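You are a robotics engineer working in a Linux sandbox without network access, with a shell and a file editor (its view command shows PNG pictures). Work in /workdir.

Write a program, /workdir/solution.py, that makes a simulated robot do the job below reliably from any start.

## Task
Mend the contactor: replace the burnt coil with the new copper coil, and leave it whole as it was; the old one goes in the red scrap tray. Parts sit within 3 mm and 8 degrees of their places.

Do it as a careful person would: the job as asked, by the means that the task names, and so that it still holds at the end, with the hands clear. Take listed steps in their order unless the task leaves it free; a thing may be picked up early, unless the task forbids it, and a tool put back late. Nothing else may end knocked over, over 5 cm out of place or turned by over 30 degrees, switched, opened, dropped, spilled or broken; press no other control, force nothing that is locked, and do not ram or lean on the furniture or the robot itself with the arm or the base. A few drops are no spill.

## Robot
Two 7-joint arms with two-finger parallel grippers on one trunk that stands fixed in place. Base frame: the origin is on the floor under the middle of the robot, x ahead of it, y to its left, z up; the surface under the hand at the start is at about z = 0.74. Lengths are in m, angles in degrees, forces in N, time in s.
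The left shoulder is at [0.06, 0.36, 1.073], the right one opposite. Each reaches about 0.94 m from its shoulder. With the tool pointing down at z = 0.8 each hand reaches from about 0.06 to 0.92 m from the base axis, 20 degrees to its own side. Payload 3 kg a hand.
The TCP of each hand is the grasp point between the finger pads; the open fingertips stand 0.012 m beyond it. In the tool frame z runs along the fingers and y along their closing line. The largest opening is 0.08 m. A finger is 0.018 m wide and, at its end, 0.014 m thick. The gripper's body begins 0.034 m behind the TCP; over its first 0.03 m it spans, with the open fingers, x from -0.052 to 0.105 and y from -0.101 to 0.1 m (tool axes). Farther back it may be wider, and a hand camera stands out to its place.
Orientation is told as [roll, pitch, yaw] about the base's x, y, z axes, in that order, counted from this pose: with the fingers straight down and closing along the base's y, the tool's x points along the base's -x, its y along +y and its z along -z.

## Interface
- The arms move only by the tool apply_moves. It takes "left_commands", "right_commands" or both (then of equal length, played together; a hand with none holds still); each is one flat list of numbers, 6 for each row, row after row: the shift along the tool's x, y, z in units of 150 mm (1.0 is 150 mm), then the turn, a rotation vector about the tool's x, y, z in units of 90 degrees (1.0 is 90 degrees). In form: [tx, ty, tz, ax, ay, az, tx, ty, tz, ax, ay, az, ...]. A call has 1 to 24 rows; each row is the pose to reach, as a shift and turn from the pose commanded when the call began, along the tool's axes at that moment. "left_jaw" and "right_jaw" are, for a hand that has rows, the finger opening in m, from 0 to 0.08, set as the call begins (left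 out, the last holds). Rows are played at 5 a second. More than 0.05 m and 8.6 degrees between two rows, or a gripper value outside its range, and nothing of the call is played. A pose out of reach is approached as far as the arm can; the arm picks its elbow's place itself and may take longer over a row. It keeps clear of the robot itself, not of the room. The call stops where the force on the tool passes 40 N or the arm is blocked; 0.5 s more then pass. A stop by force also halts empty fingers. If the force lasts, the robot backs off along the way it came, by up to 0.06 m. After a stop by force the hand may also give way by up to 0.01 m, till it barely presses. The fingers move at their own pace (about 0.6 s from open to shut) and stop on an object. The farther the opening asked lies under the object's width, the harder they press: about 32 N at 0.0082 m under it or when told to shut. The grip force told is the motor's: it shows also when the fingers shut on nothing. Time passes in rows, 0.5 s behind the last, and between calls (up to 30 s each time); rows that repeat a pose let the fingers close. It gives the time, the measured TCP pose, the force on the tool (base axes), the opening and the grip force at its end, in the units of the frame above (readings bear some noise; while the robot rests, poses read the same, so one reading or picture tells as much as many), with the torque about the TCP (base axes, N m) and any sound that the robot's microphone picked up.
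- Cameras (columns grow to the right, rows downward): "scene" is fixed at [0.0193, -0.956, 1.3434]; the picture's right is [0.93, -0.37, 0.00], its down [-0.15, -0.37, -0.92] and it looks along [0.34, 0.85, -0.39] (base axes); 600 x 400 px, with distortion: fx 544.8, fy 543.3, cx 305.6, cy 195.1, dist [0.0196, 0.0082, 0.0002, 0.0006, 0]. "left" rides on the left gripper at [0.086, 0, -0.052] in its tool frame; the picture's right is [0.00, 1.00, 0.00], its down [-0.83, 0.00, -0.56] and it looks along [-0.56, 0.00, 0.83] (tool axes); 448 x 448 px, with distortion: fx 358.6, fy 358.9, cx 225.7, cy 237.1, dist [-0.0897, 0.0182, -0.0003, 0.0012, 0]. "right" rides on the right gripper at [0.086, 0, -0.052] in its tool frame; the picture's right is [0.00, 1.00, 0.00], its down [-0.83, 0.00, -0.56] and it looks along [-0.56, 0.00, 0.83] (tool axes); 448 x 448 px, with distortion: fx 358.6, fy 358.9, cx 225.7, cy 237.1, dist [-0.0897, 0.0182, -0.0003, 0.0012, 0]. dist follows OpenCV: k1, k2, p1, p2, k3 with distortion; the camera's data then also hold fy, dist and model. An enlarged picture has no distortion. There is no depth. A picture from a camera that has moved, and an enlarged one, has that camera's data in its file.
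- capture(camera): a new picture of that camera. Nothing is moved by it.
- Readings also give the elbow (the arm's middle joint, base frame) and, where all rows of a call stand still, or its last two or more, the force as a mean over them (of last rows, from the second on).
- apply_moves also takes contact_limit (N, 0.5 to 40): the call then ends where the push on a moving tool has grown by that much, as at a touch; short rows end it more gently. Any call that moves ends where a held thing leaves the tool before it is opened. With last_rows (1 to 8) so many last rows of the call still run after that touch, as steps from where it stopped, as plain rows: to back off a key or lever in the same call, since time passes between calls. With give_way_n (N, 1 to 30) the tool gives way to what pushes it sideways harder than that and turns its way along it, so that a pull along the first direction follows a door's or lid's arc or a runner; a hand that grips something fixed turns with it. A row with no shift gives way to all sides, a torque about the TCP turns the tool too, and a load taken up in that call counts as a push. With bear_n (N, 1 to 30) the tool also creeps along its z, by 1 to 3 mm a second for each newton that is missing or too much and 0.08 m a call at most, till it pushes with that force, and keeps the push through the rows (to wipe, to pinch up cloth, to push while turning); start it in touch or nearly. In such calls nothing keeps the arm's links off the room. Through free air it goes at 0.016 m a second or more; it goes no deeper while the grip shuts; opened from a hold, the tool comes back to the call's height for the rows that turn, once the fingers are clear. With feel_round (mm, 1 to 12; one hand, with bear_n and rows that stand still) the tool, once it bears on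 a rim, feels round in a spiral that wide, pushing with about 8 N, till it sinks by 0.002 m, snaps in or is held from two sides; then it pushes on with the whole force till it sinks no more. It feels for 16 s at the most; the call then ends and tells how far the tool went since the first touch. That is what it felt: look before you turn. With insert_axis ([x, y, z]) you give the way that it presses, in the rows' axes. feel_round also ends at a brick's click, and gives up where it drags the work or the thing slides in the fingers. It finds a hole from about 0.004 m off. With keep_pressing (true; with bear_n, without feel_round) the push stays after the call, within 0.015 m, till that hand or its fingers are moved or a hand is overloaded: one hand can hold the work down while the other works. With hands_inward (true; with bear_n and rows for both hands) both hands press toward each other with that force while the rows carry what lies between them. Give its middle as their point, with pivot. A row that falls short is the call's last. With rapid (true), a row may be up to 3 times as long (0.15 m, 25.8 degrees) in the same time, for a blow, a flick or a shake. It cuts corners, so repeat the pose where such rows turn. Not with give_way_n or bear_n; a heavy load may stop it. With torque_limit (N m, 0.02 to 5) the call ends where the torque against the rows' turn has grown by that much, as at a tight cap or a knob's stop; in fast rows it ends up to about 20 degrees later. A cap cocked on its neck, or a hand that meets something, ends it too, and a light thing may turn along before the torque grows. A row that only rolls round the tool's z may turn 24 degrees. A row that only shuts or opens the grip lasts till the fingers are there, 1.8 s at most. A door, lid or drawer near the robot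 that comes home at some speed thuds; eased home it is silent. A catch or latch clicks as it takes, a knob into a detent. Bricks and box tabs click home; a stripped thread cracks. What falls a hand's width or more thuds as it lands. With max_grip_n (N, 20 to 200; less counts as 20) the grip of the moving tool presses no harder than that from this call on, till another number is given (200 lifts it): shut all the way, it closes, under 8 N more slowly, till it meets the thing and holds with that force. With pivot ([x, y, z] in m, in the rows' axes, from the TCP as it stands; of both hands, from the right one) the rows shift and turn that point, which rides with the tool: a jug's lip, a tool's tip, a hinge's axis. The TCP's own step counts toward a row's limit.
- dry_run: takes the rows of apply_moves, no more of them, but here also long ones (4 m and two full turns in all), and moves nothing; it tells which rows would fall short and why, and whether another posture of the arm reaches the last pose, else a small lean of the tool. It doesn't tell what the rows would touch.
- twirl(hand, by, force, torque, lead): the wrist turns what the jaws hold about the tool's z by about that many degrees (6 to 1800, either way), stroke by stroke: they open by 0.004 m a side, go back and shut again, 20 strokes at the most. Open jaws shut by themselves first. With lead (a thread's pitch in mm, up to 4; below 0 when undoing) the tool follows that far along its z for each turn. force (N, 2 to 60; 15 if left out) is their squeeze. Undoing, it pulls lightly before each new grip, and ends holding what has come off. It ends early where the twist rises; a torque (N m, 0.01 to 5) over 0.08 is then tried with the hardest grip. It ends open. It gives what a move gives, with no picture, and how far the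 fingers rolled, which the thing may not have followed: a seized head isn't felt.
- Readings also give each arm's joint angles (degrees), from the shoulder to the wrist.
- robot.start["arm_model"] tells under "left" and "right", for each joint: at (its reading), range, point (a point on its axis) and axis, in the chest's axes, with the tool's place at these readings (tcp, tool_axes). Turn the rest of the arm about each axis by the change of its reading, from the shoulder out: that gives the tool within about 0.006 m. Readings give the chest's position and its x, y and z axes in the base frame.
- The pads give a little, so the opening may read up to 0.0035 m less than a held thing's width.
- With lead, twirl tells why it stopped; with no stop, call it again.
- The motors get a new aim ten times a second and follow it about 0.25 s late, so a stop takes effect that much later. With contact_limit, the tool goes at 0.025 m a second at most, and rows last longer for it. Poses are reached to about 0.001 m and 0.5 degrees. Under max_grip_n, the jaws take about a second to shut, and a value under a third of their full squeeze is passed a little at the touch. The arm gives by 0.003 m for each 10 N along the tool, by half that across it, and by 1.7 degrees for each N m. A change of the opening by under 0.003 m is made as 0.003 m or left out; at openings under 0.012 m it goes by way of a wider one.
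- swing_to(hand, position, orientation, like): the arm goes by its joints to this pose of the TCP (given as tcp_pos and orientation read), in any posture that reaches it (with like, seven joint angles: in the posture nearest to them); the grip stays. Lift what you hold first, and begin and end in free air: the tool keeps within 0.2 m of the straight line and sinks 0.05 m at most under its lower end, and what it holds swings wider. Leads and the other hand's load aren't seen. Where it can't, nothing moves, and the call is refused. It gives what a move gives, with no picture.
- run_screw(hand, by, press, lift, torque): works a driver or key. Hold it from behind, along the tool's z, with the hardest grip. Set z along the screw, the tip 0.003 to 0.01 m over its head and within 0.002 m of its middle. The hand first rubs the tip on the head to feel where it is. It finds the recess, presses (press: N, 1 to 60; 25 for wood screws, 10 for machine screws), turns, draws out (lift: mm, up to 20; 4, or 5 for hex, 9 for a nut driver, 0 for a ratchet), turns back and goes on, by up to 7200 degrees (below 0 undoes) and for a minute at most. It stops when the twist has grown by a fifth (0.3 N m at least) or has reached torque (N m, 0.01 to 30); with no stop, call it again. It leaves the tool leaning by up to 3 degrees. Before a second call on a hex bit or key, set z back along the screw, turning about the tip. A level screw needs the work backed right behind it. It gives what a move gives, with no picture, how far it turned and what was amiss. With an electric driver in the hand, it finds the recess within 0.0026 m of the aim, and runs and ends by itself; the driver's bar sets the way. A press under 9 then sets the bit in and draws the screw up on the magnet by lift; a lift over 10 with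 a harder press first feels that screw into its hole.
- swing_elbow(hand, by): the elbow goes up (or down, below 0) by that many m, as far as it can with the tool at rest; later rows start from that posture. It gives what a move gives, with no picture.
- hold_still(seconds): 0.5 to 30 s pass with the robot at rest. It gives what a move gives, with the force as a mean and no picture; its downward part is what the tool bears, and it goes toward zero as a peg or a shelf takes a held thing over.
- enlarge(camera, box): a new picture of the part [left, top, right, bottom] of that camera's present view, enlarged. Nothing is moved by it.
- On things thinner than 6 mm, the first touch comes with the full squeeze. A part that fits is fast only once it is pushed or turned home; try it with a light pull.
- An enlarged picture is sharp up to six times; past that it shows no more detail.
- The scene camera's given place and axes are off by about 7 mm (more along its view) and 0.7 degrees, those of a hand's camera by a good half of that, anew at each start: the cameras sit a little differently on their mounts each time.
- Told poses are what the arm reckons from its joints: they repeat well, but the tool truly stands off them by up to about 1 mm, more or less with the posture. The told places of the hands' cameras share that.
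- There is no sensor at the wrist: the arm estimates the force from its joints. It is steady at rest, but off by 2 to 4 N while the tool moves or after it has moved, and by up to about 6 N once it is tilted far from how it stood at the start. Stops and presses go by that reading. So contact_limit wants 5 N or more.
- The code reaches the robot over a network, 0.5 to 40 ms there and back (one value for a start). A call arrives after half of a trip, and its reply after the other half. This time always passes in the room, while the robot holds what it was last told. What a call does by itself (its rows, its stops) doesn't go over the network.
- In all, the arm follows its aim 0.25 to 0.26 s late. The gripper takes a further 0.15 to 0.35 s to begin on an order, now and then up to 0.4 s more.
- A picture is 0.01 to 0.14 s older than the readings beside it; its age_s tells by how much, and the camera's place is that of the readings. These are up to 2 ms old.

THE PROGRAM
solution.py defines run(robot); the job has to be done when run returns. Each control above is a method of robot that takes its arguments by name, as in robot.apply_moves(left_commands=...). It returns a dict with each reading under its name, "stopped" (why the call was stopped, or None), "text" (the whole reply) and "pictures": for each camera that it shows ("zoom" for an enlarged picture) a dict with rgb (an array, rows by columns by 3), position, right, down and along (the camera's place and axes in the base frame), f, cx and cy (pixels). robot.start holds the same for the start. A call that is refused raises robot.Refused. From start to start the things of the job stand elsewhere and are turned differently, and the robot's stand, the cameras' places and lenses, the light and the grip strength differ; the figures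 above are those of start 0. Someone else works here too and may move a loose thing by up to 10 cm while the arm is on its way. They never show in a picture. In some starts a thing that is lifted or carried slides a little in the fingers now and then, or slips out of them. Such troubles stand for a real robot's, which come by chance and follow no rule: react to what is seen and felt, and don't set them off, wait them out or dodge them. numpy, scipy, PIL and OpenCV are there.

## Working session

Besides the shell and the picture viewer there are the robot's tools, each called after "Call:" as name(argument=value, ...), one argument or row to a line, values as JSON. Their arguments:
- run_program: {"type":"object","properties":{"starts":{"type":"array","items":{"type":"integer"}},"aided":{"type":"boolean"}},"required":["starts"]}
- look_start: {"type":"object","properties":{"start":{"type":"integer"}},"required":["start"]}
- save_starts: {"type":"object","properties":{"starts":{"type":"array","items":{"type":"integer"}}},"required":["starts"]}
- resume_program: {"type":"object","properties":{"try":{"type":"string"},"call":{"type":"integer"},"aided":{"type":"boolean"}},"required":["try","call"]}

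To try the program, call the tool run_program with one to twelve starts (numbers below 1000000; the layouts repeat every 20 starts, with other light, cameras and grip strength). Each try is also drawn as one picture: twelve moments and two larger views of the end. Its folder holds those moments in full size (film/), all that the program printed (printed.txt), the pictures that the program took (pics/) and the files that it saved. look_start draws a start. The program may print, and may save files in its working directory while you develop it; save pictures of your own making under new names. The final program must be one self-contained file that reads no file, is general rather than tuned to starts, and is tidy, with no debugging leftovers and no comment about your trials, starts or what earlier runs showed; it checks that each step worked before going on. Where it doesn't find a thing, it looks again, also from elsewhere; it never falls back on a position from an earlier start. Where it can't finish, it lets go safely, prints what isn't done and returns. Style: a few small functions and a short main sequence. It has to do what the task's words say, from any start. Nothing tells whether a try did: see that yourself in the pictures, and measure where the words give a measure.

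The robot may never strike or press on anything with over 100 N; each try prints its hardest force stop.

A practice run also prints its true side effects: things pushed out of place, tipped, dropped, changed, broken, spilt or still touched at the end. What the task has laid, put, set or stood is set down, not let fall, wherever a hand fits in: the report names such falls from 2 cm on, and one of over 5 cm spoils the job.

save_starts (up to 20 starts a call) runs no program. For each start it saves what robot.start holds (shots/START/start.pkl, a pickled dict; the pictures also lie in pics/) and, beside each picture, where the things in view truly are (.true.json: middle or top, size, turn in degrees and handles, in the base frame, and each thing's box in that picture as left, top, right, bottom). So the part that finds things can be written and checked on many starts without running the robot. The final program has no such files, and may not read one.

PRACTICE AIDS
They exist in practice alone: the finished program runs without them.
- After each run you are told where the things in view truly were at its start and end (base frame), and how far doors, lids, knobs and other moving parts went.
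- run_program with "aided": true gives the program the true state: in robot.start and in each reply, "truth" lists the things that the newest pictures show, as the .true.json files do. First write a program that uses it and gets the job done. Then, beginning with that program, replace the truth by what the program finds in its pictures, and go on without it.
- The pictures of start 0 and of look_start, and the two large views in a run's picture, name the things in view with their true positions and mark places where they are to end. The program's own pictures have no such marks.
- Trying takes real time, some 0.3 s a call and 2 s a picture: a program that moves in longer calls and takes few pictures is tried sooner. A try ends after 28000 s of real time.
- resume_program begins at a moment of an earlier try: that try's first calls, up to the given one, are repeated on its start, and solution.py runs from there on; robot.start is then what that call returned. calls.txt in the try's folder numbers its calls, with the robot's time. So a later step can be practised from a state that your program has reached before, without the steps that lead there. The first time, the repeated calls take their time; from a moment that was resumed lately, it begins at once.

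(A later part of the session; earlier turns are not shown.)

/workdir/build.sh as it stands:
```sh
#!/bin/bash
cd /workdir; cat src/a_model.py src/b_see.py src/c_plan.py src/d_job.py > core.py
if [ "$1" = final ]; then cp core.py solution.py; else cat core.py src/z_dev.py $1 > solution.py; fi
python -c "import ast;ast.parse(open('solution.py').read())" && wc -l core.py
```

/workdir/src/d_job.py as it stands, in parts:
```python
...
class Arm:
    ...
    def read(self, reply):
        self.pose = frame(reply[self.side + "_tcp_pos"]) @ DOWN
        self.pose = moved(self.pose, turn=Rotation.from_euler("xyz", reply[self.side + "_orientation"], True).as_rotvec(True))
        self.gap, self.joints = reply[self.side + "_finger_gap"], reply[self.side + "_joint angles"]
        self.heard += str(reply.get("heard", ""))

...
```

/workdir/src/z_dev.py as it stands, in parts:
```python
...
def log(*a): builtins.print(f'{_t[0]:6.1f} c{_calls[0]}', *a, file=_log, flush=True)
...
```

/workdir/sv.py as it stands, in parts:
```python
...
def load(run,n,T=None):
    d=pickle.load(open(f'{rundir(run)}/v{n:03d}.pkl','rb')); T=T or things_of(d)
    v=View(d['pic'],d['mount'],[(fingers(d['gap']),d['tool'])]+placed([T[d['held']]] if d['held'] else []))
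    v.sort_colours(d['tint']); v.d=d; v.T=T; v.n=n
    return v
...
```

```bash
cd /workdir && sed -n 330,620p src/d_job.py; cat src/z_dev.py; cat rep.sh; cat ver.py
```

```text
            wanted = 0.22 if other is shunned else 0.09 if self.hood in (part, other) else 0.045
            rooms.append((norm(spots[:, :2] - other.pose[:2, 3], axis=1) - part.radius - other.radius) / wanted)
        rooms += [norm(spots[:, :2] - place[:2, 3], axis=1) / 0.12 for place in self.failed_places]
        room = np.min(rooms, 0)
        merit = room - (1 if shunned else 2.5) * norm(spots[:, :2] - part.pose[:2, 3], axis=1)
        order = [k for k in np.argsort(-merit)[:150] if room[k] > 0.2]
        yaw = turn_between(rest, part.pose)[2] if tilt(part.pose) > 45 else np.degrees(np.arctan2(part.pose[1, 0], part.pose[0, 0]))
        places = [(abs(turn) / 1000 - merit[k], k, turn) for k in order for turn in range(-150, 181, 30)]
        return [moved(rest, spots[k], UP * (yaw + turn)) for _, k, turn in sorted(places)]

    def plan(self, part, where, without=(), shunned=None):
        """The grip to take and the pose to put the part in: where it is to go, or else on the bench on its way there."""
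        ground = Ground(self.chart, [other for other in self.others(part) if other not in without])

        def works(pose, grip):
            return level(pose @ grip.tool) and ground.clears(pose @ grip.tool, grip) and self.reach.works_at(pose @ grip.tool)

        def first_place(places, grip, onward):
            clear = ground.clears(np.array(places) @ grip.tool, grip) if places else []
            return next((place for place in itertools.islice(itertools.compress(places, clear), 200)
                         if works(place, grip) and any(works(place, after) for after in onward)
                         and (grip.fits or self.reach.passes(part.pose @ grip.tool, place @ grip.tool))), None)

        def choices(allowed):
            if self.held:
                return [self.grip for grip in allowed if grip.number == self.grip.number]
            ranked = sorted(allowed, key=lambda grip: grip.cost + abs(self.reach.twist(part.pose @ grip.tool)) / 100)
            return itertools.islice((g for g in ranked if self.failed_grips[g.number] < 3 and works(part.pose, g)), 25)

        seats = spun(self.guided_seat(part), range(0, 360, 360 if part is self.hood else 30 if part.wire else 180))
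        routes = []
        if where == "seat":
            fitting = stages(part)[0][2]
            if not self.held and not any(works(seat, grip) for seat in seats for grip in fitting):
                return None
            routes += [(fitting, lambda seat=seat: [seat], None) for seat in seats]
        elif where == "tray":
            routes.append((grips(part), self.tray_places, None))
        for rest, able, onward in stages(part):
            if part is self.hood and rest is part.rests[0]:
                onward = [grip for grip in onward if self.reach.works_at(seats[0] @ grip.tool)]
            routes.append((able, functools.partial(self.bench_places, part, rest, shunned), onward[:12]))
        for allowed, places, onward in routes:
            places = places()
            for grip in choices(allowed):
                place = first_place(places, grip, onward or [grip])
                if place is not None:
                    return grip, place, "bench" if onward else where
        return None

    def way_out(self, part):
        """How to slide a hemmed-in part into the open: where the fingers come down, how wide, and the shift."""
        crowded, ground = Ground(self.chart, self.others()), Ground(self.chart, self.others(part))
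        body = carried(part.pose, np.vstack([skin(solid, 0.006) for solid in part.solids]))
        foot, top = body[:, 2].min(), body[:, 2].max()
        space = np.minimum(self.chart.distance(ground.heights > foot + 0.003), 0.3 * self.chart.room)

        def elbow_room(shift):
            out = norm((body + shift)[:, :2] - self.reach.shoulder, axis=1)
            return np.min([self.chart.at(space, body + shift), 0.83 - out, out - 0.26])

        shifts = [frame(turn=UP * angle)[:3, 0] * far for angle in range(0, 360, 15) for far in (0.03, 0.06, 0.1, 0.14)]
        for shift in sorted(shifts, key=lambda shift: 0.1 * norm(shift) - elbow_room(shift)):
            steps = np.linspace(0, 1, 9)[1:, None] * shift
            if foot > BENCH + 0.02 or elbow_room(shift) < elbow_room(0) + 0.004 or min(map(elbow_room, steps[1:])) <= min(0, elbow_room(0)):
                continue
            for tool, gap in holds(body, shift):
                tool = moved(tool, UP * (0.003 - crowded.headroom(tool, gap)))
                path = np.array([moved(tool, step) for step in steps])
                if (tool[2, 3] < top + 0.004 and ground.headroom(path, gap).min() > 0.001
                        and self.reach.works_at(tool) and self.reach.works_at(path[-1])):
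                    return tool, gap, shift
        return None

    # ---- handling

    def drag(self, part, tool, gap, shift):
        self.travel(moved(tool, 0.06 * UP), jaw=gap)
        if not self.arm.go(tool, step=0.005, wait=1, contact_limit=7):
            self.arm.go(jaw=0, wait=7, max_grip_n=20)
            self.arm.go(moved(tool, shift), step=0.005, wait=1, contact_limit=10)
            self.arm.go(jaw=gap, wait=5)
            part.pose = moved(part.pose, (self.arm.pose - tool)[:3, 3])
        self.arm.go(moved(self.arm.aim, 0.06 * UP), step=0.015)
        self.doubt_near(part)

    def take(self, part, grip):
        self.travel(moved(part.pose @ grip.tool, 0.06 * UP), jaw=opening(grip))
        for above in (0.06, 0):
            before = part.pose
            self.track(part, self.look())
            if differ(before, part.pose, 0.004 if above else 0.002, 180 if part.wire else 4):
                raise Mishap(f"the {part.name} has moved")
            if above:
                tool = part.pose @ grip.tool
                across = tool[:3, 1] * tool[2, 1]
                self.go(moved(tool, 0.035 * (UP - across)))
                self.arm.go(tool, step=0.005, wait=1, contact_limit=7)
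                if differ(self.arm.pose, tool, 0.0025, 3):
                    self.doubt_near(part)
                    raise Mishap(f"something is in the way of the fingers at the {part.name}")
        self.arm.go(jaw=0, wait=7, max_grip_n=part.squeeze)
        in_hand = inv(self.arm.pose) @ part.pose
        nominal = inv(grip.tool)
        self.held, self.grip = part, grip._replace(tool=inv(moved(nominal, (in_hand - nominal)[:3, 3] * (1, 0, 1))))
        self.snapped &= part is not self.hood
        self.tipped = tilt(part.pose) > 45
        self.check_grip()

    def feel_grip(self, view):
        """Sees how the held part lies in the fingers."""
        axes = self.arm.pose[:3, :3]
        self.held.pose = slid_down(self.held, view, axes, self.slack())
        match = follow(self.held, view, [], (0.008, 0, 0.008), axes[:, 1], GRIPPED, axes)
        if match.share > 0.5:
            self.grip = self.grip._replace(tool=inv(match.pose) @ self.arm.pose)
        self.check_grip()

    def lower(self, place, force=6):
        """Lowers the held part till it touches, and tells how far over its place it then is."""
        tool = place @ self.grip.tool
        self.go(moved(tool, UP * max(self.arm.aim[2, 3] - tool[2, 3], 0)))
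        self.arm.go(moved(tool, -0.0005 * UP), step=0.003, wait=1, contact_limit=force)
        self.check_grip()
        return (self.held.pose - place)[2, 3]

    def insert(self, place):
        """Lowers the held part into its seat; where it catches, lifts it a little and tries close by."""
        short = self.lower(place)
        for nudge in NUDGES:
            if short < 0.002:
                break
            self.go(moved(self.arm.aim, 0.004 * UP), wait=1)
            self.feel_grip(self.look())
            short = self.lower(place @ frame(MM * np.r_[nudge, 0]), 10)
        return short

    def let_go(self):
        self.held = None
        self.arm.go(jaw=self.arm.gap + 0.001, wait=3)
        self.arm.go(jaw=opening(self.grip), wait=4)
        self.arm.go(moved(self.arm.aim, 0.06 * UP), step=0.015, wait=1)

    def put(self, place, where):
        part = self.held
        self.travel(place @ self.grip.tool)
        view = self.look()
        self.feel_grip(view)
        if where == "tray":
            before = self.tray.pose
            self.track(self.tray, view)
            place = self.tray.pose @ inv(before) @ place
        self.arm.heard = ""
        short = self.insert(place) if where == "seat" else self.lower(place)
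        if short > (0.002 if where == "seat" else 0.005):
            self.misfits += 1
            self.failed_places += [place] * (where == "bench")
            self.doubt_near(part)
            raise Mishap(f"the {part.name} stops {short / MM:.0f} mm over its place")
        if where == "seat" and part is self.hood:
            self.press_home()
        doubtful = where == "bench" and tilt(place) < 45 and (self.tipped or self.misfits)
        self.misfits = 0
        self.let_go()
        part.pose = moved(place, (part.pose - place)[:3, 3] * (1, 1, 0))
        self.track(part, self.look())
        part.sure = not doubtful

    def press_home(self):
        for force in (15, 24, 30):
            self.arm.go(wait=6, bear_n=force)
            if "snap" in self.arm.heard:
                self.snapped = True
                return

    # ---- what to do next

    def next_move(self):
        """The part to move next and where to, or None when all is done."""
        if self.held:
            part = self.held
        elif not self.scrapped():
            part = self.burnt
        else:
            part = next((p for p in self.parts if not self.seated(p) or (p is self.hood and not self.snapped)), None)
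        if part is None:
            return None
        later = self.parts if part is self.burnt else self.parts[self.parts.index(part) + 1:]
        in_the_way = [p for p in later if self.on_base(p) or self.against_base(p) or (tilt(p.pose) > 20 and self.scrapped())]
        if in_the_way and not self.held:
            return max(in_the_way, key=lambda p: carried(p.pose, p.corners)[:, 2].max() + (0.01 if p is self.hood else 0)), "bench"
        if part is self.burnt:
            return part, "tray"
        ready = self.scrapped() and all(self.seated(p) for p in self.parts[:self.parts.index(part)])
        return part, "seat" if ready and not in_the_way and self.misfits < 2 else "bench"

    def in_doubt(self):
        """A thing whose place is not sure and that can be seen: of those in the contactor, only the topmost."""
        covered = self.stack(self.others(self.base))[:-1]
        doubted = [t for t in self.others(self.base) if not t.sure and t not in covered]
        if self.held:
            return self.tray if self.tray in doubted and self.held is self.burnt else None
        return min(doubted, key=lambda t: norm((t.pose - self.arm.pose)[:3, 3]), default=None)

    def carry_out(self, part, where, shunned=None):
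        """Takes a part toward its goal; where it is hemmed in, the parts that hinder it go out of the way first."""
        for _ in range(4):
            plan = self.plan(part, where, shunned=shunned)
            if plan:
                grip, place, where = plan
                if not self.held:
                    self.failed_grips[grip.number] += 1
                    self.take(part, grip)
                    self.failed_grips.clear()
                return self.put(place, where)
            hindrance = None if self.held or shunned else self.hindrance(part, where)
            if hindrance is None:
                break
            self.carry_out(hindrance, "bench", part)
        way = None if self.held else self.way_out(part)
        if way is None:
            raise Stuck(f"there is no way to take the {part.name} to the {where}")
        self.drag(part, *way)
        raise Mishap(f"the {part.name} had to be drawn into the open first")

    def hindrance(self, part, where):
        """The part to move so that the hand gets at this one: a loose one, the nearest first, or the top of the stack."""
        movable = [p for p in self.parts if p is not part]
        stack = self.stack(movable)[::-1]
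        movable = sorted(set(movable) - set(stack), key=lambda p: norm((p.pose - part.pose)[:2, 3])) + stack
        for count, last in enumerate(movable, 1):
            if self.plan(part, where, movable[:count]):
                return stack[0] if last in stack else last
        return None

    def step(self):
        """Does the next thing that is to be done; tells whether there was one."""
        thing = self.in_doubt()
        if thing:
            self.find(thing)
            return True
        move = self.next_move()
        if move:
            self.carry_out(*move)
            return True
        self.check_contactor()
        view = self.look_at(self.burnt.pose[:3, 3], [self.heading()], 0.25)[0]
        self.track(self.tray, view)
        self.track(self.burnt, view)
        return not self.scrapped()

    def check_contactor(self):
        """If all is right under the hood, the carrier's blue knob stands in its window; else it has to come off."""
        knob = box(5, 4, 80.5, 83) - self.hood.half * UP
        view = self.look_at(self.hood.pose[:3, 3] + self.hood.half * UP, [self.heading()], 0.18)[0]
        self.track(self.hood, view)
        colours = view.colour[view.cover([([knob], self.hood.pose)])]
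        if np.count_nonzero(colours == BLUE) < 0.3 * len(colours):
            self.snapped, self.misfits = False, 2
            self.doubt_near(self.hood)
            raise Mishap("the carrier's knob does not show in the hood's window")

    def hands_clear(self):
        if self.held:
            self.lower(moved(self.held.pose, -0.15 * UP))
            self.let_go()
        self.arm.go(moved(self.arm.aim, UP * max(0, 1.0 - self.arm.aim[2, 3])), step=0.04)


def run(robot):
    spare = Arm(robot, "right")
    spare.go(moved(spare.aim, UP * (1.13 - spare.aim[2, 3])), moved(DOWN, (0.35, -0.45, 1.13)), step=0.045)
    job = Job(robot)
    try:
        job.get_bearings()
        for _ in range(60):
            try:
                if not job.step():
                    print("The contactor is mended and the burnt coil is in the scrap tray.")
                    break
            except Mishap as mishap:
                print(f"Trying again: {mishap}.")
                if not job.held:
                    job.arm.go(jaw=max(job.arm.gap, opening(job.grip)) if job.grip else 0.08, wait=2)
        else:
            raise Stuck("too many tries")
    except (Stuck, Mishap, robot.Refused) as reason:
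        print(f"Not finished: {reason}.")
    job.hands_clear()


# ================================================================ development harness (not in the final program)
import pickle, time, builtins, traceback, zlib
np.set_printoptions(suppress=True, legacy='1.25')
_log = open('log.txt', 'w'); _truth = {}; _job = [None]; _t = [0]; _n = [0]; _calls = [0]; _t0 = time.process_time()
_log2 = open('moves.txt', 'w')
_CPU, _CALLS = 200, 330
_NAME = {'hood': 'contactor hood', 'carrier': 'blue contact carrier', 'core': 'moving core', 'spring': 'return spring', 'burnt coil': 'burnt coil', 'new coil': 'copper coil', 'scrap tray': 'red scrap tray'}
def log(*a): builtins.print(f'{_t[0]:6.1f} c{_calls[0]}', *a, file=_log, flush=True)
def print(*a):
    log("PRINT", *a); _p[0] += 1
    if _p[0] < 5 or "again" not in a[0]: builtins.print(*a)
_p = [0]
def _pp(T): return f'{np.round(T[:3,3]*1000,1).tolist()} yaw {np.degrees(np.arctan2(T[1,0],T[0,0])):.1f} tilt {tilt(T):.1f}'
def _err(th, T=None):
    T = th.pose if T is None else T; t = _truth.get(_NAME.get(th.name))
    if not t: return _pp(T)
    c = t.get('centre') or t['top'][:2] + [0.755]
    return f"{_pp(T)} | err {np.round((T[:3,3]-c)*1000,1).tolist()} true yaw {t['yaw']} tilt {t.get('tilt')}"
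class _Robot:
    def __init__(s, r): s.r = r; s.start = r.start; s.Refused = r.Refused; s.odd = False; s.note(r.start)
    def note(s, rep):
        _t[0] = rep.get('time', _t[0])
        for t in rep.get('truth') or []:
            o = _truth.get(t['name']); j = _job[0]
            if o and 'centre' in o and 'centre' not in t: continue
            held = j and j.held and _NAME[j.held.name] == t['name']
            if o and 'centre' in o and not held and np.abs(np.subtract(o['centre'], t['centre'])).max() > 0.0025 and t['name'] != 'leaflet':
                log('     truth moved', t['name'], o['centre'], '->', t['centre'], t['yaw'], t['tilt'])
            _truth[t['name']] = t
    def __getattr__(s, k):
        def call(**a):
            if time.process_time() - _t0 > _CPU or _calls[0] > _CALLS: raise SystemExit(0)
            rep = getattr(s.r, k)(**a); _calls[0] += 1; s.note(rep)
            if k != 'enlarge':
                c = a.get('left_commands') or [0] * 6
                builtins.print(_calls[0], rep.get('time'), {q: v for q, v in a.items() if 'commands' not in q}, len(c) // 6, np.round(np.array(c[-6:]) * ([150] * 3 + [90] * 3), 1).tolist(), rep['left_tcp_pos'], rep['left_orientation'], rep['left_ft_force'], rep['left_finger_gap'], rep['left_grasp_force'], rep['left_joint angles'], rep['left_elbow'][2], rep['stopped'], file=_log2, flush=True)
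                ex = [l[:130] for l in rep['text'].split('\n') if not l.startswith(('left', 'right', 'time', 'chest', 'stops so far', 'hardest press')) and 'changed by as much' not in l]
                if ex: log('     txt', ex, rep['left_tcp_pos'], rep['left_finger_gap'])
                q = rep['left_joint angles']
                if k == 'swing_elbow' or abs(q[2]) > 60 and not s.odd: log('     ODD posture', k, q, rep['left_elbow'])
                s.odd = abs(q[2]) > 60
            else: s.pic = rep['pictures']['zoom']
            return rep
        return call
def _wrap(cls, name, before=None, after=None):
    f = getattr(cls, name)
    def g(*a, **k):
        if before: before(*a, **k)
        r = f(*a, **k)
        if after: after(r, *a, **k)
        return r
    setattr(cls, name, g)
def _looked(v, j):
    v.n = _n[0]; _n[0] += 1
    pickle.dump(dict(pic=j.robot.pic, mount=j.mount.copy(), tint=j.tint, tool=j.arm.pose, gap=j.arm.gap, held=j.held and j.held.name, poses={t.name: t.pose for t in j.things}, truth=dict(_truth)), open(f'v{v.n:03d}.pkl', 'wb'))
_wrap(Job, '__init__', after=lambda r, j, rb: _job.__setitem__(0, j))
_wrap(Job, 'look', after=_looked)
_wrap(Job, 'get_bearings', after=lambda r, j: (log('mount', np.round(j.mount[:3, 3] * 1000, 1), np.round(turn_between(np.eye(4), j.mount), 2), 'hood', _err(j.hood)), pickle.dump(j.chart, open('chart.pkl', 'wb')) if 0 else None))
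_wrap(Job, 'plan', after=lambda r, j, p, w, *a, **k: None if a else log('PLAN', p.name, w, '->', r[2], 'cost', r[0].cost, _pp(r[1]), 'cpu', round(time.process_time() - _t0)) if r else log('PRINT NO PLAN', p.name, w))
_wrap(Job, 'find', before=lambda j, t, *a: log('FIND', t.name), after=lambda r, j, t, *a: log('  found', t.name, _err(t)))
_wrap(Job, 'inspect', after=lambda m, j, t, p: log('  inspect v%d' % (_n[0] - 1), np.round(p, 3), int(m.coloured), round(m.support), round(m.share, 2), _err(t, m.pose)))
_wrap(Job, 'lower', after=lambda r, j, p, *a: log('  lower short', round(r * 1000, 1), 'xy', np.round((j.held.pose - p)[:2, 3] * 1000, 1), _err(j.held)))
_follow = follow
def follow(thing, view, *a):
    m = _follow(thing, view, *a)
    log('  follow v%d' % view.n, thing.name, 'HELD' if thing is _job[0].held else '', int(m.coloured), round(m.support), round(m.share, 2), 'd', np.round((m.pose - thing.pose)[:3, 3] * 1000, 1), _err(thing, m.pose)); return m
_run = run
def run(robot):
    try: _run(_Robot(robot))
    except Exception: log(traceback.format_exc()); raise
    finally: log('END cpu', round(time.process_time() - _t0), {k: (t.get('centre'), t['yaw'], t.get('tilt')) for k, t in _truth.items() if k in _NAME.values()})
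_wrap(Job, 'drag', before=lambda j, p, tool, gap, shift: log('PRINT DRAG', p.name, _err(p), 'tool', _pp(tool), 'gap', round(gap, 3), np.round(shift, 3)))
#!/bin/bash
# short report of a batch
for d in /workdir/runs/$1_*; do echo "== $(basename $d)"; grep -E "PRINT|FIND [^sn]|FIND sp|truth moved|ODD|lower short ([2-9]|1[0-9]|-[1-9])|Error|since the first" $d/log.txt | grep -v "is mended" | cut -c1-${2:-170}; done
import glob,sys,re,numpy as np
Z={'copper coil':.773,'return spring':.794,'moving core':.796,'blue contact carrier':.821,'contactor hood':.792}
for r in sorted(sum([glob.glob(f'runs/{a}_*') for a in sys.argv[1:]],[])):
    L=open(r+'/log.txt').read(); e=eval(re.search(r'END cpu \d+ (.*)',L).group(1)); h=e['contactor hood']; out=[]
    for k,z in Z.items():
        if k not in e: out.append('?'); continue
        c,y,t=e[k]; d=np.linalg.norm(np.array(c)-[*h[0][:2],z])*1000; dy=(y-h[1]+180)%360-180
        if k=='copper coil': dy=(dy+90)%180-90
        out.append(f"{k.split()[-1]} {d:.1f}/{dy:.0f}"+('!!' if d>2.6 or t>4 or (abs(dy)>6 and 'spring' not in k) else ''))
    b=e.get('burnt coil'); tr=e['red scrap tray']
    ok=b and np.hypot(b[0][0]-tr[0][0],b[0][1]-tr[0][1])<0.045 and b[2]<5
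    print(r[5:],*out,'' if ok else 'BURNT!!','cpu',re.search(r'END cpu (\d+)',L).group(1),'' if 'is mended' in L else 'NOT DONE')
```

```bash
cd /workdir && ./build.sh && ls runs | tail -3 && cp -r src src_ctx_backup
```

```text
1296 core.py
029_start61
029_start62
029_start63
```

Call:
run_program(
  starts=[95,96,97,98,99,100,101,102,103,104],
  aided=true,
)

```text
start 95: the program ran to its end; ended at 344 s after 203 calls; force stops 0; side effects: none; picture: runs/030_start95/film.png
truly, at the start (base frame, m): copper coil middle [0.367, 0.185, 0.754], turned -152.0 degrees; blue contact carrier middle [0.44, 0.08, 0.821], turned -90.0 degrees; contactor hood middle [0.44, 0.08, 0.792], turned -90.0 degrees; red scrap tray top [0.453, -0.081, 0.744], turned -124.0 degrees; red scrap tray middle [0.453, -0.081, 0.755], turned -124.0 degrees; leaflet middle [0.662, 0.098, 0.873], turned -89.0 degrees
truly, at the end (base frame, m): copper coil middle [0.44, 0.08, 0.773], turned 90.0 degrees; blue contact carrier middle [0.44, 0.08, 0.821], turned -90.0 degrees; contactor hood middle [0.44, 0.08, 0.792], turned -90.0 degrees; burnt coil middle [0.453, -0.08, 0.758], turned -90.0 degrees; red scrap tray top [0.453, -0.081, 0.744], turned -124.0 degrees; red scrap tray middle [0.453, -0.081, 0.755], turned -124.0 degrees; leaflet middle [0.662, 0.098, 0.873], turned -89.0 degrees
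The contactor is mended and the burnt coil is in the scrap tray.

start 96: the program ran to its end; ended at 571 s after 309 calls; force stops 0; side effects: none; picture: runs/030_start96/film.png
truly, at the start (base frame, m): copper coil middle [0.591, 0.061, 0.754], turned -28.0 degrees; blue contact carrier middle [0.49, 0.18, 0.821], turned -90.0 degrees; contactor hood middle [0.49, 0.18, 0.792], turned -90.0 degrees; red scrap tray top [0.396, 0.014, 0.744], turned 171.0 degrees; red scrap tray middle [0.396, 0.014, 0.755], turned 171.0 degrees; leaflet middle [0.807, 0.177, 0.873], turned -106.0 degrees
truly, at the end (base frame, m): copper coil middle [0.49, 0.18, 0.773], turned -90.0 degrees; blue contact carrier middle [0.49, 0.18, 0.821], turned -90.0 degrees; contactor hood middle [0.49, 0.18, 0.792], turned -90.0 degrees; burnt coil middle [0.396, 0.014, 0.758], turned -90.0 degrees; red scrap tray top [0.396, 0.013, 0.744], turned 171.0 degrees; red scrap tray middle [0.396, 0.013, 0.755], turned 171.0 degrees
Trying again: the core is not in the fingers.
Trying again: the core is not in the fingers.
Trying again: the hood is not in the fingers.
The contactor is mended and the burnt coil is in the scrap tray.

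start 97: the program ran to its end; ended at 307 s after 188 calls; force stops 0; side effects: none; picture: runs/030_start97/film.png
truly, at the start (base frame, m): copper coil middle [0.497, 0.019, 0.754], turned 108.0 degrees; blue contact carrier middle [0.44, 0.13, 0.821], turned -90.0 degrees; contactor hood middle [0.44, 0.13, 0.792], turned -90.0 degrees; red scrap tray top [0.376, -0.085, 0.744], turned -112.0 degrees; leaflet middle [0.741, 0.131, 0.873], turned -73.0 degrees; red scrap tray middle [0.376, -0.085, 0.755], turned -112.0 degrees
truly, at the end (base frame, m): blue contact carrier middle [0.44, 0.13, 0.821], turned -90.0 degrees; contactor hood middle [0.44, 0.13, 0.792], turned -90.0 degrees; burnt coil middle [0.377, -0.086, 0.758], turned -89.0 degrees; red scrap tray top [0.376, -0.085, 0.744], turned -112.0 degrees; red scrap tray middle [0.376, -0.085, 0.755], turned -112.0 degrees; leaflet middle [0.741, 0.131, 0.873], turned -73.0 degrees
The contactor is mended and the burnt coil is in the scrap tray.

start 98: the program ran to its end; ended at 311 s after 188 calls; force stops 0; side effects: none; picture: runs/030_start98/film.png
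truly, at the start (base frame, m): copper coil middle [0.554, 0.146, 0.754], turned 37.0 degrees; blue contact carrier middle [0.44, 0.13, 0.821], turned -90.0 degrees; contactor hood middle [0.44, 0.13, 0.792], turned -90.0 degrees; red scrap tray top [0.506, -0.011, 0.744], turned 16.0 degrees; red scrap tray middle [0.506, -0.011, 0.755], turned 16.0 degrees; leaflet middle [0.719, 0.187, 0.873], turned -88.0 degrees
truly, at the end (base frame, m): copper coil middle [0.44, 0.131, 0.773], turned 90.0 degrees; blue contact carrier middle [0.44, 0.13, 0.821], turned -90.0 degrees; contactor hood middle [0.44, 0.13, 0.792], turned -90.0 degrees; burnt coil middle [0.507, -0.01, 0.758], turned -90.0 degrees; red scrap tray top [0.506, -0.011, 0.744], turned 16.0 degrees; red scrap tray middle [0.506, -0.011, 0.755], turned 16.0 degrees; leaflet middle [0.719, 0.187, 0.873], turned -88.0 degrees
The contactor is mended and the burnt coil is in the scrap tray.

start 99: the program ran to its end; ended at 311 s after 188 calls; force stops 0; side effects: none; picture: runs/030_start99/film.png
truly, at the start (base frame, m): copper coil middle [0.534, 0.239, 0.754], turned 86.0 degrees; blue contact carrier middle [0.54, 0.13, 0.821], turned -90.0 degrees; contactor hood middle [0.54, 0.13, 0.792], turned -90.0 degrees; red scrap tray top [0.47, -0.159, 0.744], turned -129.0 degrees; leaflet middle [0.761, 0.185, 0.873], turned -96.0 degrees; red scrap tray middle [0.47, -0.159, 0.755], turned -129.0 degrees
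truly, at the end (base frame, m): copper coil middle [0.539, 0.13, 0.773], turned 90.0 degrees; blue contact carrier middle [0.54, 0.131, 0.821], turned -90.0 degrees; contactor hood middle [0.54, 0.13, 0.792], turned -90.0 degrees; burnt coil middle [0.468, -0.158, 0.758], turned -90.0 degrees; red scrap tray top [0.47, -0.159, 0.744], turned -129.0 degrees; red scrap tray middle [0.47, -0.159, 0.755], turned -129.0 degrees; leaflet middle [0.761, 0.185, 0.873], turned -96.0 degrees
The contactor is mended and the burnt coil is in the scrap tray.

start 100: the program ran to its end; ended at 337 s after 204 calls; force stops 0; side effects: none; picture: runs/030_start100/film.png
truly, at the start (base frame, m): copper coil middle [0.396, 0.014, 0.754], turned 74.0 degrees; contactor hood middle [0.44, 0.13, 0.792], turned -90.0 degrees; red scrap tray top [0.371, -0.122, 0.744], turned -83.0 degrees; red scrap tray middle [0.371, -0.122, 0.755], turned -83.0 degrees; leaflet middle [0.682, 0.102, 0.873], turned -75.0 degrees
truly, at the end (base frame, m): contactor hood middle [0.44, 0.13, 0.792], turned -90.0 degrees; burnt coil middle [0.371, -0.122, 0.758], turned -90.0 degrees; red scrap tray top [0.371, -0.122, 0.744], turned -83.0 degrees; red scrap tray middle [0.371, -0.122, 0.755], turned -83.0 degrees; leaflet middle [0.682, 0.102, 0.873], turned -75.0 degrees
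Trying again: the hood is not in the fingers.
The contactor is mended and the burnt coil is in the scrap tray.

start 101: the program ran to its end; ended at 307 s after 188 calls; force stops 0; side effects: none; picture: runs/030_start101/film.png
truly, at the start (base frame, m): copper coil middle [0.419, 0.128, 0.754], turned -17.0 degrees; blue contact carrier middle [0.49, 0.08, 0.821], turned -90.0 degrees; contactor hood middle [0.49, 0.08, 0.792], turned -90.0 degrees; red scrap tray top [0.461, -0.132, 0.744], turned -71.0 degrees; red scrap tray middle [0.461, -0.132, 0.755], turned -71.0 degrees; leaflet middle [0.758, 0.086, 0.873], turned -71.0 degrees
truly, at the end (base frame, m): copper coil middle [0.489, 0.08, 0.773], turned 90.0 degrees; blue contact carrier middle [0.49, 0.081, 0.821], turned -90.0 degrees; contactor hood middle [0.49, 0.08, 0.792], turned -90.0 degrees; burnt coil middle [0.462, -0.131, 0.758], turned -90.0 degrees; red scrap tray top [0.461, -0.132, 0.744], turned -71.0 degrees; red scrap tray middle [0.461, -0.132, 0.755], turned -71.0 degrees; leaflet middle [0.758, 0.086, 0.873], turned -71.0 degrees
The contactor is mended and the burnt coil is in the scrap tray.

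start 102: the program ran to its end; ended at 315 s after 193 calls; force stops 0; side effects: none; picture: runs/030_start102/film.png
truly, at the start (base frame, m): copper coil middle [0.521, 0.175, 0.754], turned -84.0 degrees; blue contact carrier middle [0.49, 0.08, 0.821], turned -90.0 degrees; contactor hood middle [0.49, 0.08, 0.792], turned -90.0 degrees; red scrap tray top [0.551, -0.21, 0.744], turned -78.0 degrees; red scrap tray middle [0.551, -0.21, 0.755], turned -78.0 degrees; leaflet middle [0.792, -0.001, 0.873], turned -76.0 degrees
truly, at the end (base frame, m): copper coil middle [0.49, 0.08, 0.773], turned -90.0 degrees; blue contact carrier middle [0.49, 0.081, 0.821], turned -90.0 degrees; contactor hood middle [0.49, 0.08, 0.792], turned -90.0 degrees; burnt coil middle [0.55, -0.21, 0.758], turned -90.0 degrees; red scrap tray top [0.551, -0.21, 0.744], turned -78.0 degrees; red scrap tray middle [0.551, -0.21, 0.755], turned -78.0 degrees; leaflet middle [0.792, -0.001, 0.873], turned -76.0 degrees
The contactor is mended and the burnt coil is in the scrap tray.

start 103: the program ran to its end; ended at 310 s after 188 calls; force stops 0; side effects: none; picture: runs/030_start103/film.png
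truly, at the start (base frame, m): copper coil middle [0.58, 0.188, 0.754], turned -12.0 degrees; blue contact carrier middle [0.49, 0.13, 0.821], turned -90.0 degrees; contactor hood middle [0.49, 0.13, 0.792], turned -90.0 degrees; red scrap tray top [0.457, -0.115, 0.744], turned -64.0 degrees; red scrap tray middle [0.457, -0.115, 0.755], turned -64.0 degrees; leaflet middle [0.732, 0.205, 0.873], turned -85.0 degrees
truly, at the end (base frame, m): copper coil middle [0.491, 0.13, 0.773], turned -90.0 degrees; blue contact carrier middle [0.491, 0.131, 0.821], turned -90.0 degrees; contactor hood middle [0.49, 0.13, 0.792], turned -90.0 degrees; burnt coil middle [0.457, -0.114, 0.758], turned -90.0 degrees; red scrap tray top [0.457, -0.115, 0.744], turned -64.0 degrees; red scrap tray middle [0.457, -0.115, 0.755], turned -64.0 degrees; leaflet middle [0.732, 0.205, 0.873], turned -85.0 degrees
The contactor is mended and the burnt coil is in the scrap tray.

start 104: the program ran to its end; ended at 399 s after 227 calls; force stops 0; side effects: none; picture: runs/030_start104/film.png
truly, at the start (base frame, m): copper coil middle [0.392, 0.095, 0.754], turned -67.0 degrees; blue contact carrier middle [0.49, 0.13, 0.821], turned -90.0 degrees; contactor hood middle [0.49, 0.13, 0.792], turned -90.0 degrees; red scrap tray top [0.486, -0.134, 0.744], turned -106.0 degrees; red scrap tray middle [0.486, -0.134, 0.755], turned -106.0 degrees; leaflet middle [0.758, 0.049, 0.873], turned -88.0 degrees
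truly, at the end (base frame, m): copper coil middle [0.49, 0.13, 0.773], turned -90.0 degrees; blue contact carrier middle [0.49, 0.131, 0.821], turned -90.0 degrees; contactor hood middle [0.49, 0.13, 0.792], turned -90.0 degrees; burnt coil middle [0.485, -0.134, 0.758], turned -90.0 degrees; red scrap tray top [0.486, -0.134, 0.744], turned -106.0 degrees; red scrap tray middle [0.486, -0.134, 0.755], turned -106.0 degrees; leaflet middle [0.758, 0.049, 0.873], turned -88.0 degrees
Trying again: the hood is not in the fingers.
The contactor is mended and the burnt coil is in the scrap tray.
```

```bash
cd /workdir && python ver.py 030; ./rep.sh 030 150 | head -80; ls runs/030_start95 | head -20
```

```text
030_start100 coil 1.0/0 spring 0.0/0 core 0.0/0 carrier 1.0/0 hood 0.0/0  cpu 32 
030_start101 coil 1.0/0 spring 0.0/0 core 0.0/0 carrier 1.0/0 hood 0.0/0  cpu 27 
030_start102 coil 0.0/0 spring 0.0/0 core 1.0/0 carrier 1.0/0 hood 0.0/0  cpu 27 
030_start103 coil 1.0/0 spring 1.4/0 core 1.4/0 carrier 1.4/0 hood 0.0/0  cpu 27 
030_start104 coil 0.0/0 spring 1.0/1 core 0.0/0 carrier 1.0/0 hood 0.0/0  cpu 59 
030_start95 coil 0.0/0 spring 1.0/0 core 0.0/0 carrier 0.0/0 hood 0.0/0  cpu 27 
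030_start96 coil 0.0/0 spring 1.0/0 core 0.0/0 carrier 0.0/0 hood 0.0/0  cpu 94 
030_start97 coil 0.0/0 spring 0.0/0 core 0.0/0 carrier 0.0/0 hood 0.0/0  cpu 26 
030_start98 coil 1.0/0 spring 1.0/0 core 0.0/0 carrier 0.0/0 hood 0.0/0  cpu 27 
030_start99 coil 1.0/0 spring 1.0/0 core 1.4/0 carrier 1.0/0 hood 0.0/0  cpu 26 
== 030_start100
  69.7 c33 PRINT Trying again: the hood is not in the fingers.
  71.2 c34 FIND hood
== 030_start101
== 030_start102
 242.1 c146   lower short 2.8 xy [ 0.1 -0.1] [490.5, 80.2, 798.8] yaw 90.2 tilt 0.1 | err [0.5, 0.2, 2.8] true yaw -90.0 tilt 0
== 030_start103
== 030_start104
  66.2 c32 PRINT Trying again: the hood is not in the fingers.
  68.0 c33 FIND hood
 121.5 c55 FIND carrier
 156.5 c76 FIND core
 194.4 c98 FIND spring
 229.9 c120 FIND burnt coil
== 030_start95
== 030_start96
  50.4 c21      truth moved copper coil [0.591, 0.061, 0.754] -> [0.626, 0.111, 0.754] -32.0 0
  98.8 c44      ODD posture apply_moves [-53.1, -3.3, 76.3, 142.8, 5.4, 38.2, -71.2] [0.125, 0.3128, 1.39]
 116.3 c53      ODD posture apply_moves [-40.8, 12.7, 61.2, 143.5, -21.4, 32.0, -52.0] [0.1891, 0.3759, 1.3732]
 136.9 c68      ODD posture apply_moves [-61.0, -3.2, 69.5, 158.7, 7.0, 22.5, -87.9] [0.1331, 0.332, 1.3899]
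 147.4 c75 PRINT Trying again: the core is not in the fingers.
 148.8 c76 FIND core
 153.0 c78      ODD posture apply_moves [-49.8, -19.0, 61.7, 146.3, 23.7, 45.5, -96.7] [0.0731, 0.263, 1.384]
 156.2 c80      ODD posture swing_elbow [-42.0, -15.4, 53.7, 146.6, 17.9, 44.1, -92.4] [0.0769, 0.2862, 1.3909]
 197.2 c95 PRINT Trying again: the core is not in the fingers.
 198.5 c96 FIND core
 257.4 c122 FIND spring
 293.8 c144 FIND burnt coil
 456.6 c251 PRINT Trying again: the hood is not in the fingers.
 458.2 c252 FIND hood
 509.4 c277 FIND hood
 514.6 c279      ODD posture apply_moves [-63.3, 29.3, 64.5, 115.9, -32.4, 55.0, -148.9] [0.21, 0.492, 1.331]
 518.4 c281      ODD posture swing_elbow [-39.4, 17.2, 37.5, 117.1, -13.7, 49.9, -161.0] [0.213, 0.4199, 1.3549]
== 030_start97
== 030_start98
== 030_start99
calls.txt
film
film.png
log.txt
moves.txt
pics
printed.txt
solution.py
v000.pkl
v001.pkl
v002.pkl
v003.pkl
v004.pkl
v005.pkl
v006.pkl
v007.pkl
v008.pkl
v009.pkl
v010.pkl
v011.pkl
```

View /workdir/runs/030_start96/film.png

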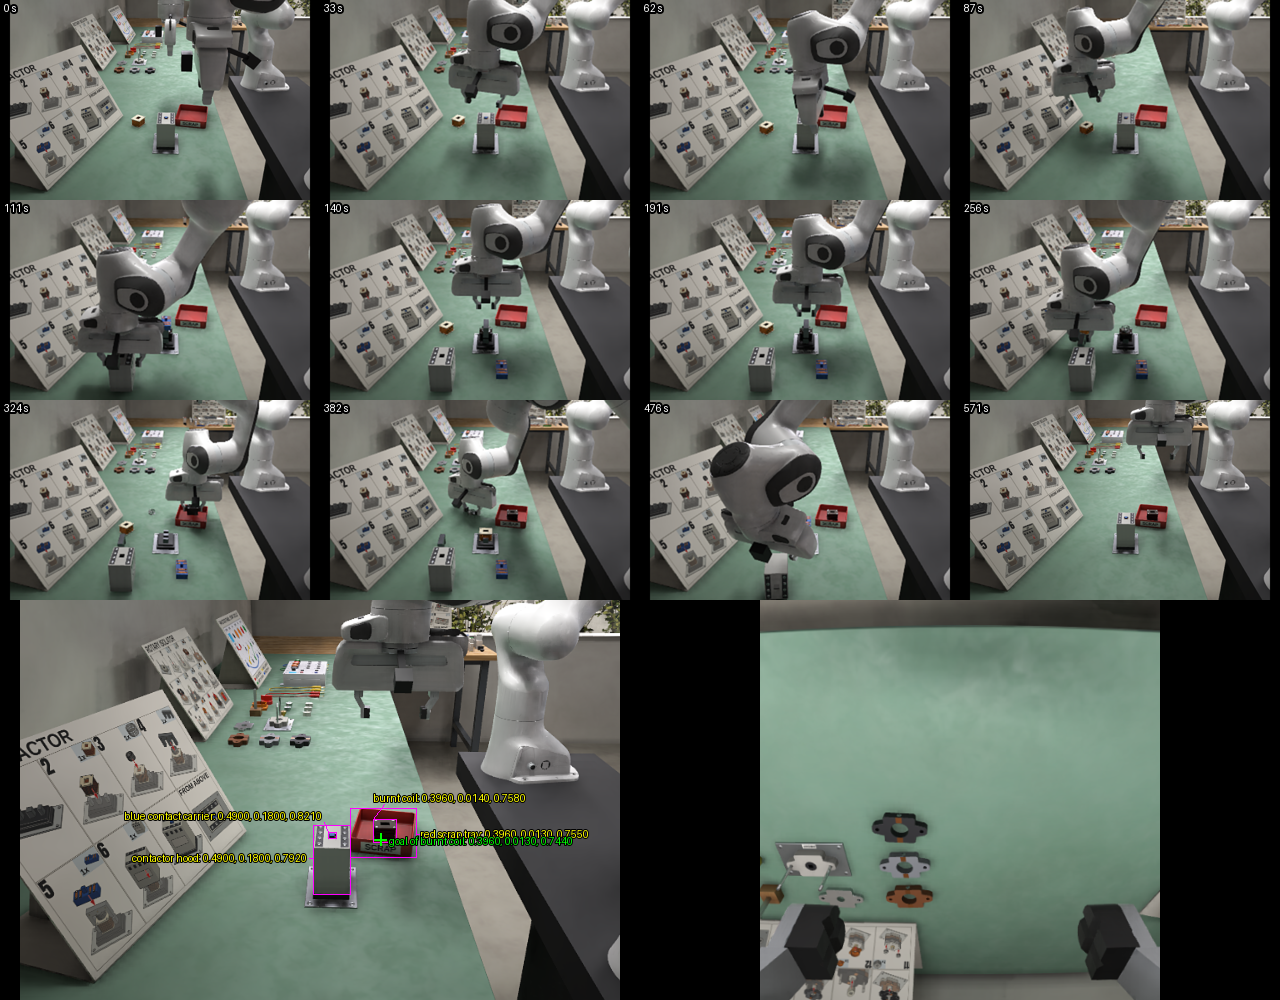

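```bash
cd /workdir && grep -n "new coil" runs/030_start98/log.txt | cut -c1-170 | head -20; cat sv.py | head -30
```

```text
4:  39.8 c20 FIND new coil
6:  52.6 c24   found new coil [554.4, 146.7, 754.2] yaw 36.8 tilt 0.0 | err [0.4, 0.7, 0.2] true yaw 37.0 tilt 0
40: 175.1 c103 PLAN new coil seat -> seat cost 0.0 [440.9, 130.8, 773.0] yaw 90.1 tilt 0.0 cpu 21
41: 179.9 c106   follow v31 new coil  1 83 0.82 d [-0.  -0.2 -0.1] [554.4, 146.5, 754.1] yaw 36.8 tilt 0.0 | err [0.4, 0.5, 0.1] true yaw 37.0 tilt 0
42: 183.4 c109   follow v32 new coil  1 59 0.83 d [-0.3 -0.3 -0. ] [554.1, 146.2, 754.1] yaw 36.6 tilt 0.0 | err [0.1, 0.2, 0.1] true yaw 37.0 tilt 0
43: 190.1 c113   follow v33 new coil HELD 1 64 0.88 d [ 0.8 -0.1 -0. ] [441.5, 131.0, 811.4] yaw 89.9 tilt 0.4 | err [0.5, 0.0, 0.4] true yaw 90.0 tilt 0
45: 199.3 c119   follow v34 new coil  1 54 0.81 d [-0.2  0.3  0. ] [440.8, 131.0, 773.0] yaw 90.1 tilt 0.0 | err [0.8, -0.0, 0.0] true yaw 90.0 tilt 0
import pickle,glob,numpy as np,cv2,time,sys
exec(open('core.py').read())
np.set_printoptions(suppress=True, legacy='1.25')
PAL=np.array([[0,160,0],[0,0,255],[255,0,0],[255,140,0],[230,230,230],[40,40,40]],np.uint8)
def things_of(d):
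    base,tray,burnt,parts=make_things(); T={t.name:t for t in [base,tray,burnt,*parts]}
    for k,t in T.items(): t.pose=d['poses'][k]
    return T
def rundir(r): return r if '/' in r else glob.glob(f'runs/{r}*')[0]
def load(run,n,T=None):
    d=pickle.load(open(f'{rundir(run)}/v{n:03d}.pkl','rb')); T=T or things_of(d)
    v=View(d['pic'],d['mount'],[(fingers(d['gap']),d['tool'])]+placed([T[d['held']]] if d['held'] else []))
    v.sort_colours(d['tint']); v.d=d; v.T=T; v.n=n
    return v
def draw(v,items,size=448,text=''):
    im=cv2.resize(np.uint8((v.rgb-4).clip(0,255)),None,fx=2,fy=2)
    for th,pose,others in items:
        _,px,n,w=v.edges(th,pose,others)
        if not len(px): continue
        m,c=v.nearest_edges(px,n,2.5); s=c*np.exp(-(m/1.8)**2)
        for p,q in zip(px,s): cv2.circle(im,tuple(np.rint(p*2+.5).astype(int).tolist()),2,(255,255,0) if q>.4 else (255,0,255),-1)
    im=cv2.resize(im[::-1,::-1],(size,size),interpolation=cv2.INTER_AREA); cv2.putText(im,text,(3,12),0,0.42,(255,255,255),1); return im
def allitems(v):
    ts=[t for t in v.T.values() if t.pose is not None]
    return [(t,t.pose,[o for o in ts if o is not t]) for t in ts]
def sheet(ims,cols,name='pics/m.png'):
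    ims=list(ims)+[np.zeros_like(ims[0])]*(-len(ims)%cols)
    cv2.imwrite(name,np.vstack([np.hstack(ims[i:i+cols]) for i in range(0,len(ims),cols)])[:,:,::-1])
def yaw_of(T): return np.degrees(np.arctan2(T[1,0],T[0,0]))
def pp(T): return f'{np.round(T[:3,3]*1000,1).tolist()} yaw {yaw_of(T):.1f} tilt {tilt(T):.1f}'
```

```bash
cd /workdir && cat > tmp_coil.py <<'E'
import pickle,cv2,numpy as np,re
ims=[]
for run in ('030_start98','030_start102'):
    L=open(f'runs/{run}/log.txt').read()
    ns=[int(n) for n in re.findall(r'follow v(\d+) (?:burnt coil|new coil)',L)]
    pick=[ns[0],ns[1]]+[int(n) for n in re.findall(r'follow v(\d+) new coil',L)][::1][:4]
    for n in pick:
        d=pickle.load(open(f'runs/{run}/v{n:03d}.pkl','rb')); im=d['pic']['rgb']
        ims.append(cv2.resize(im[::-1,::-1],(320,320),interpolation=cv2.INTER_AREA))
ims=ims[:12]
cv2.imwrite('pics/m.png',np.vstack([np.hstack(ims[i:i+4]) for i in range(0,12,4)])[:,:,::-1])
E
python tmp_coil.py
```

```text
(no output)
```

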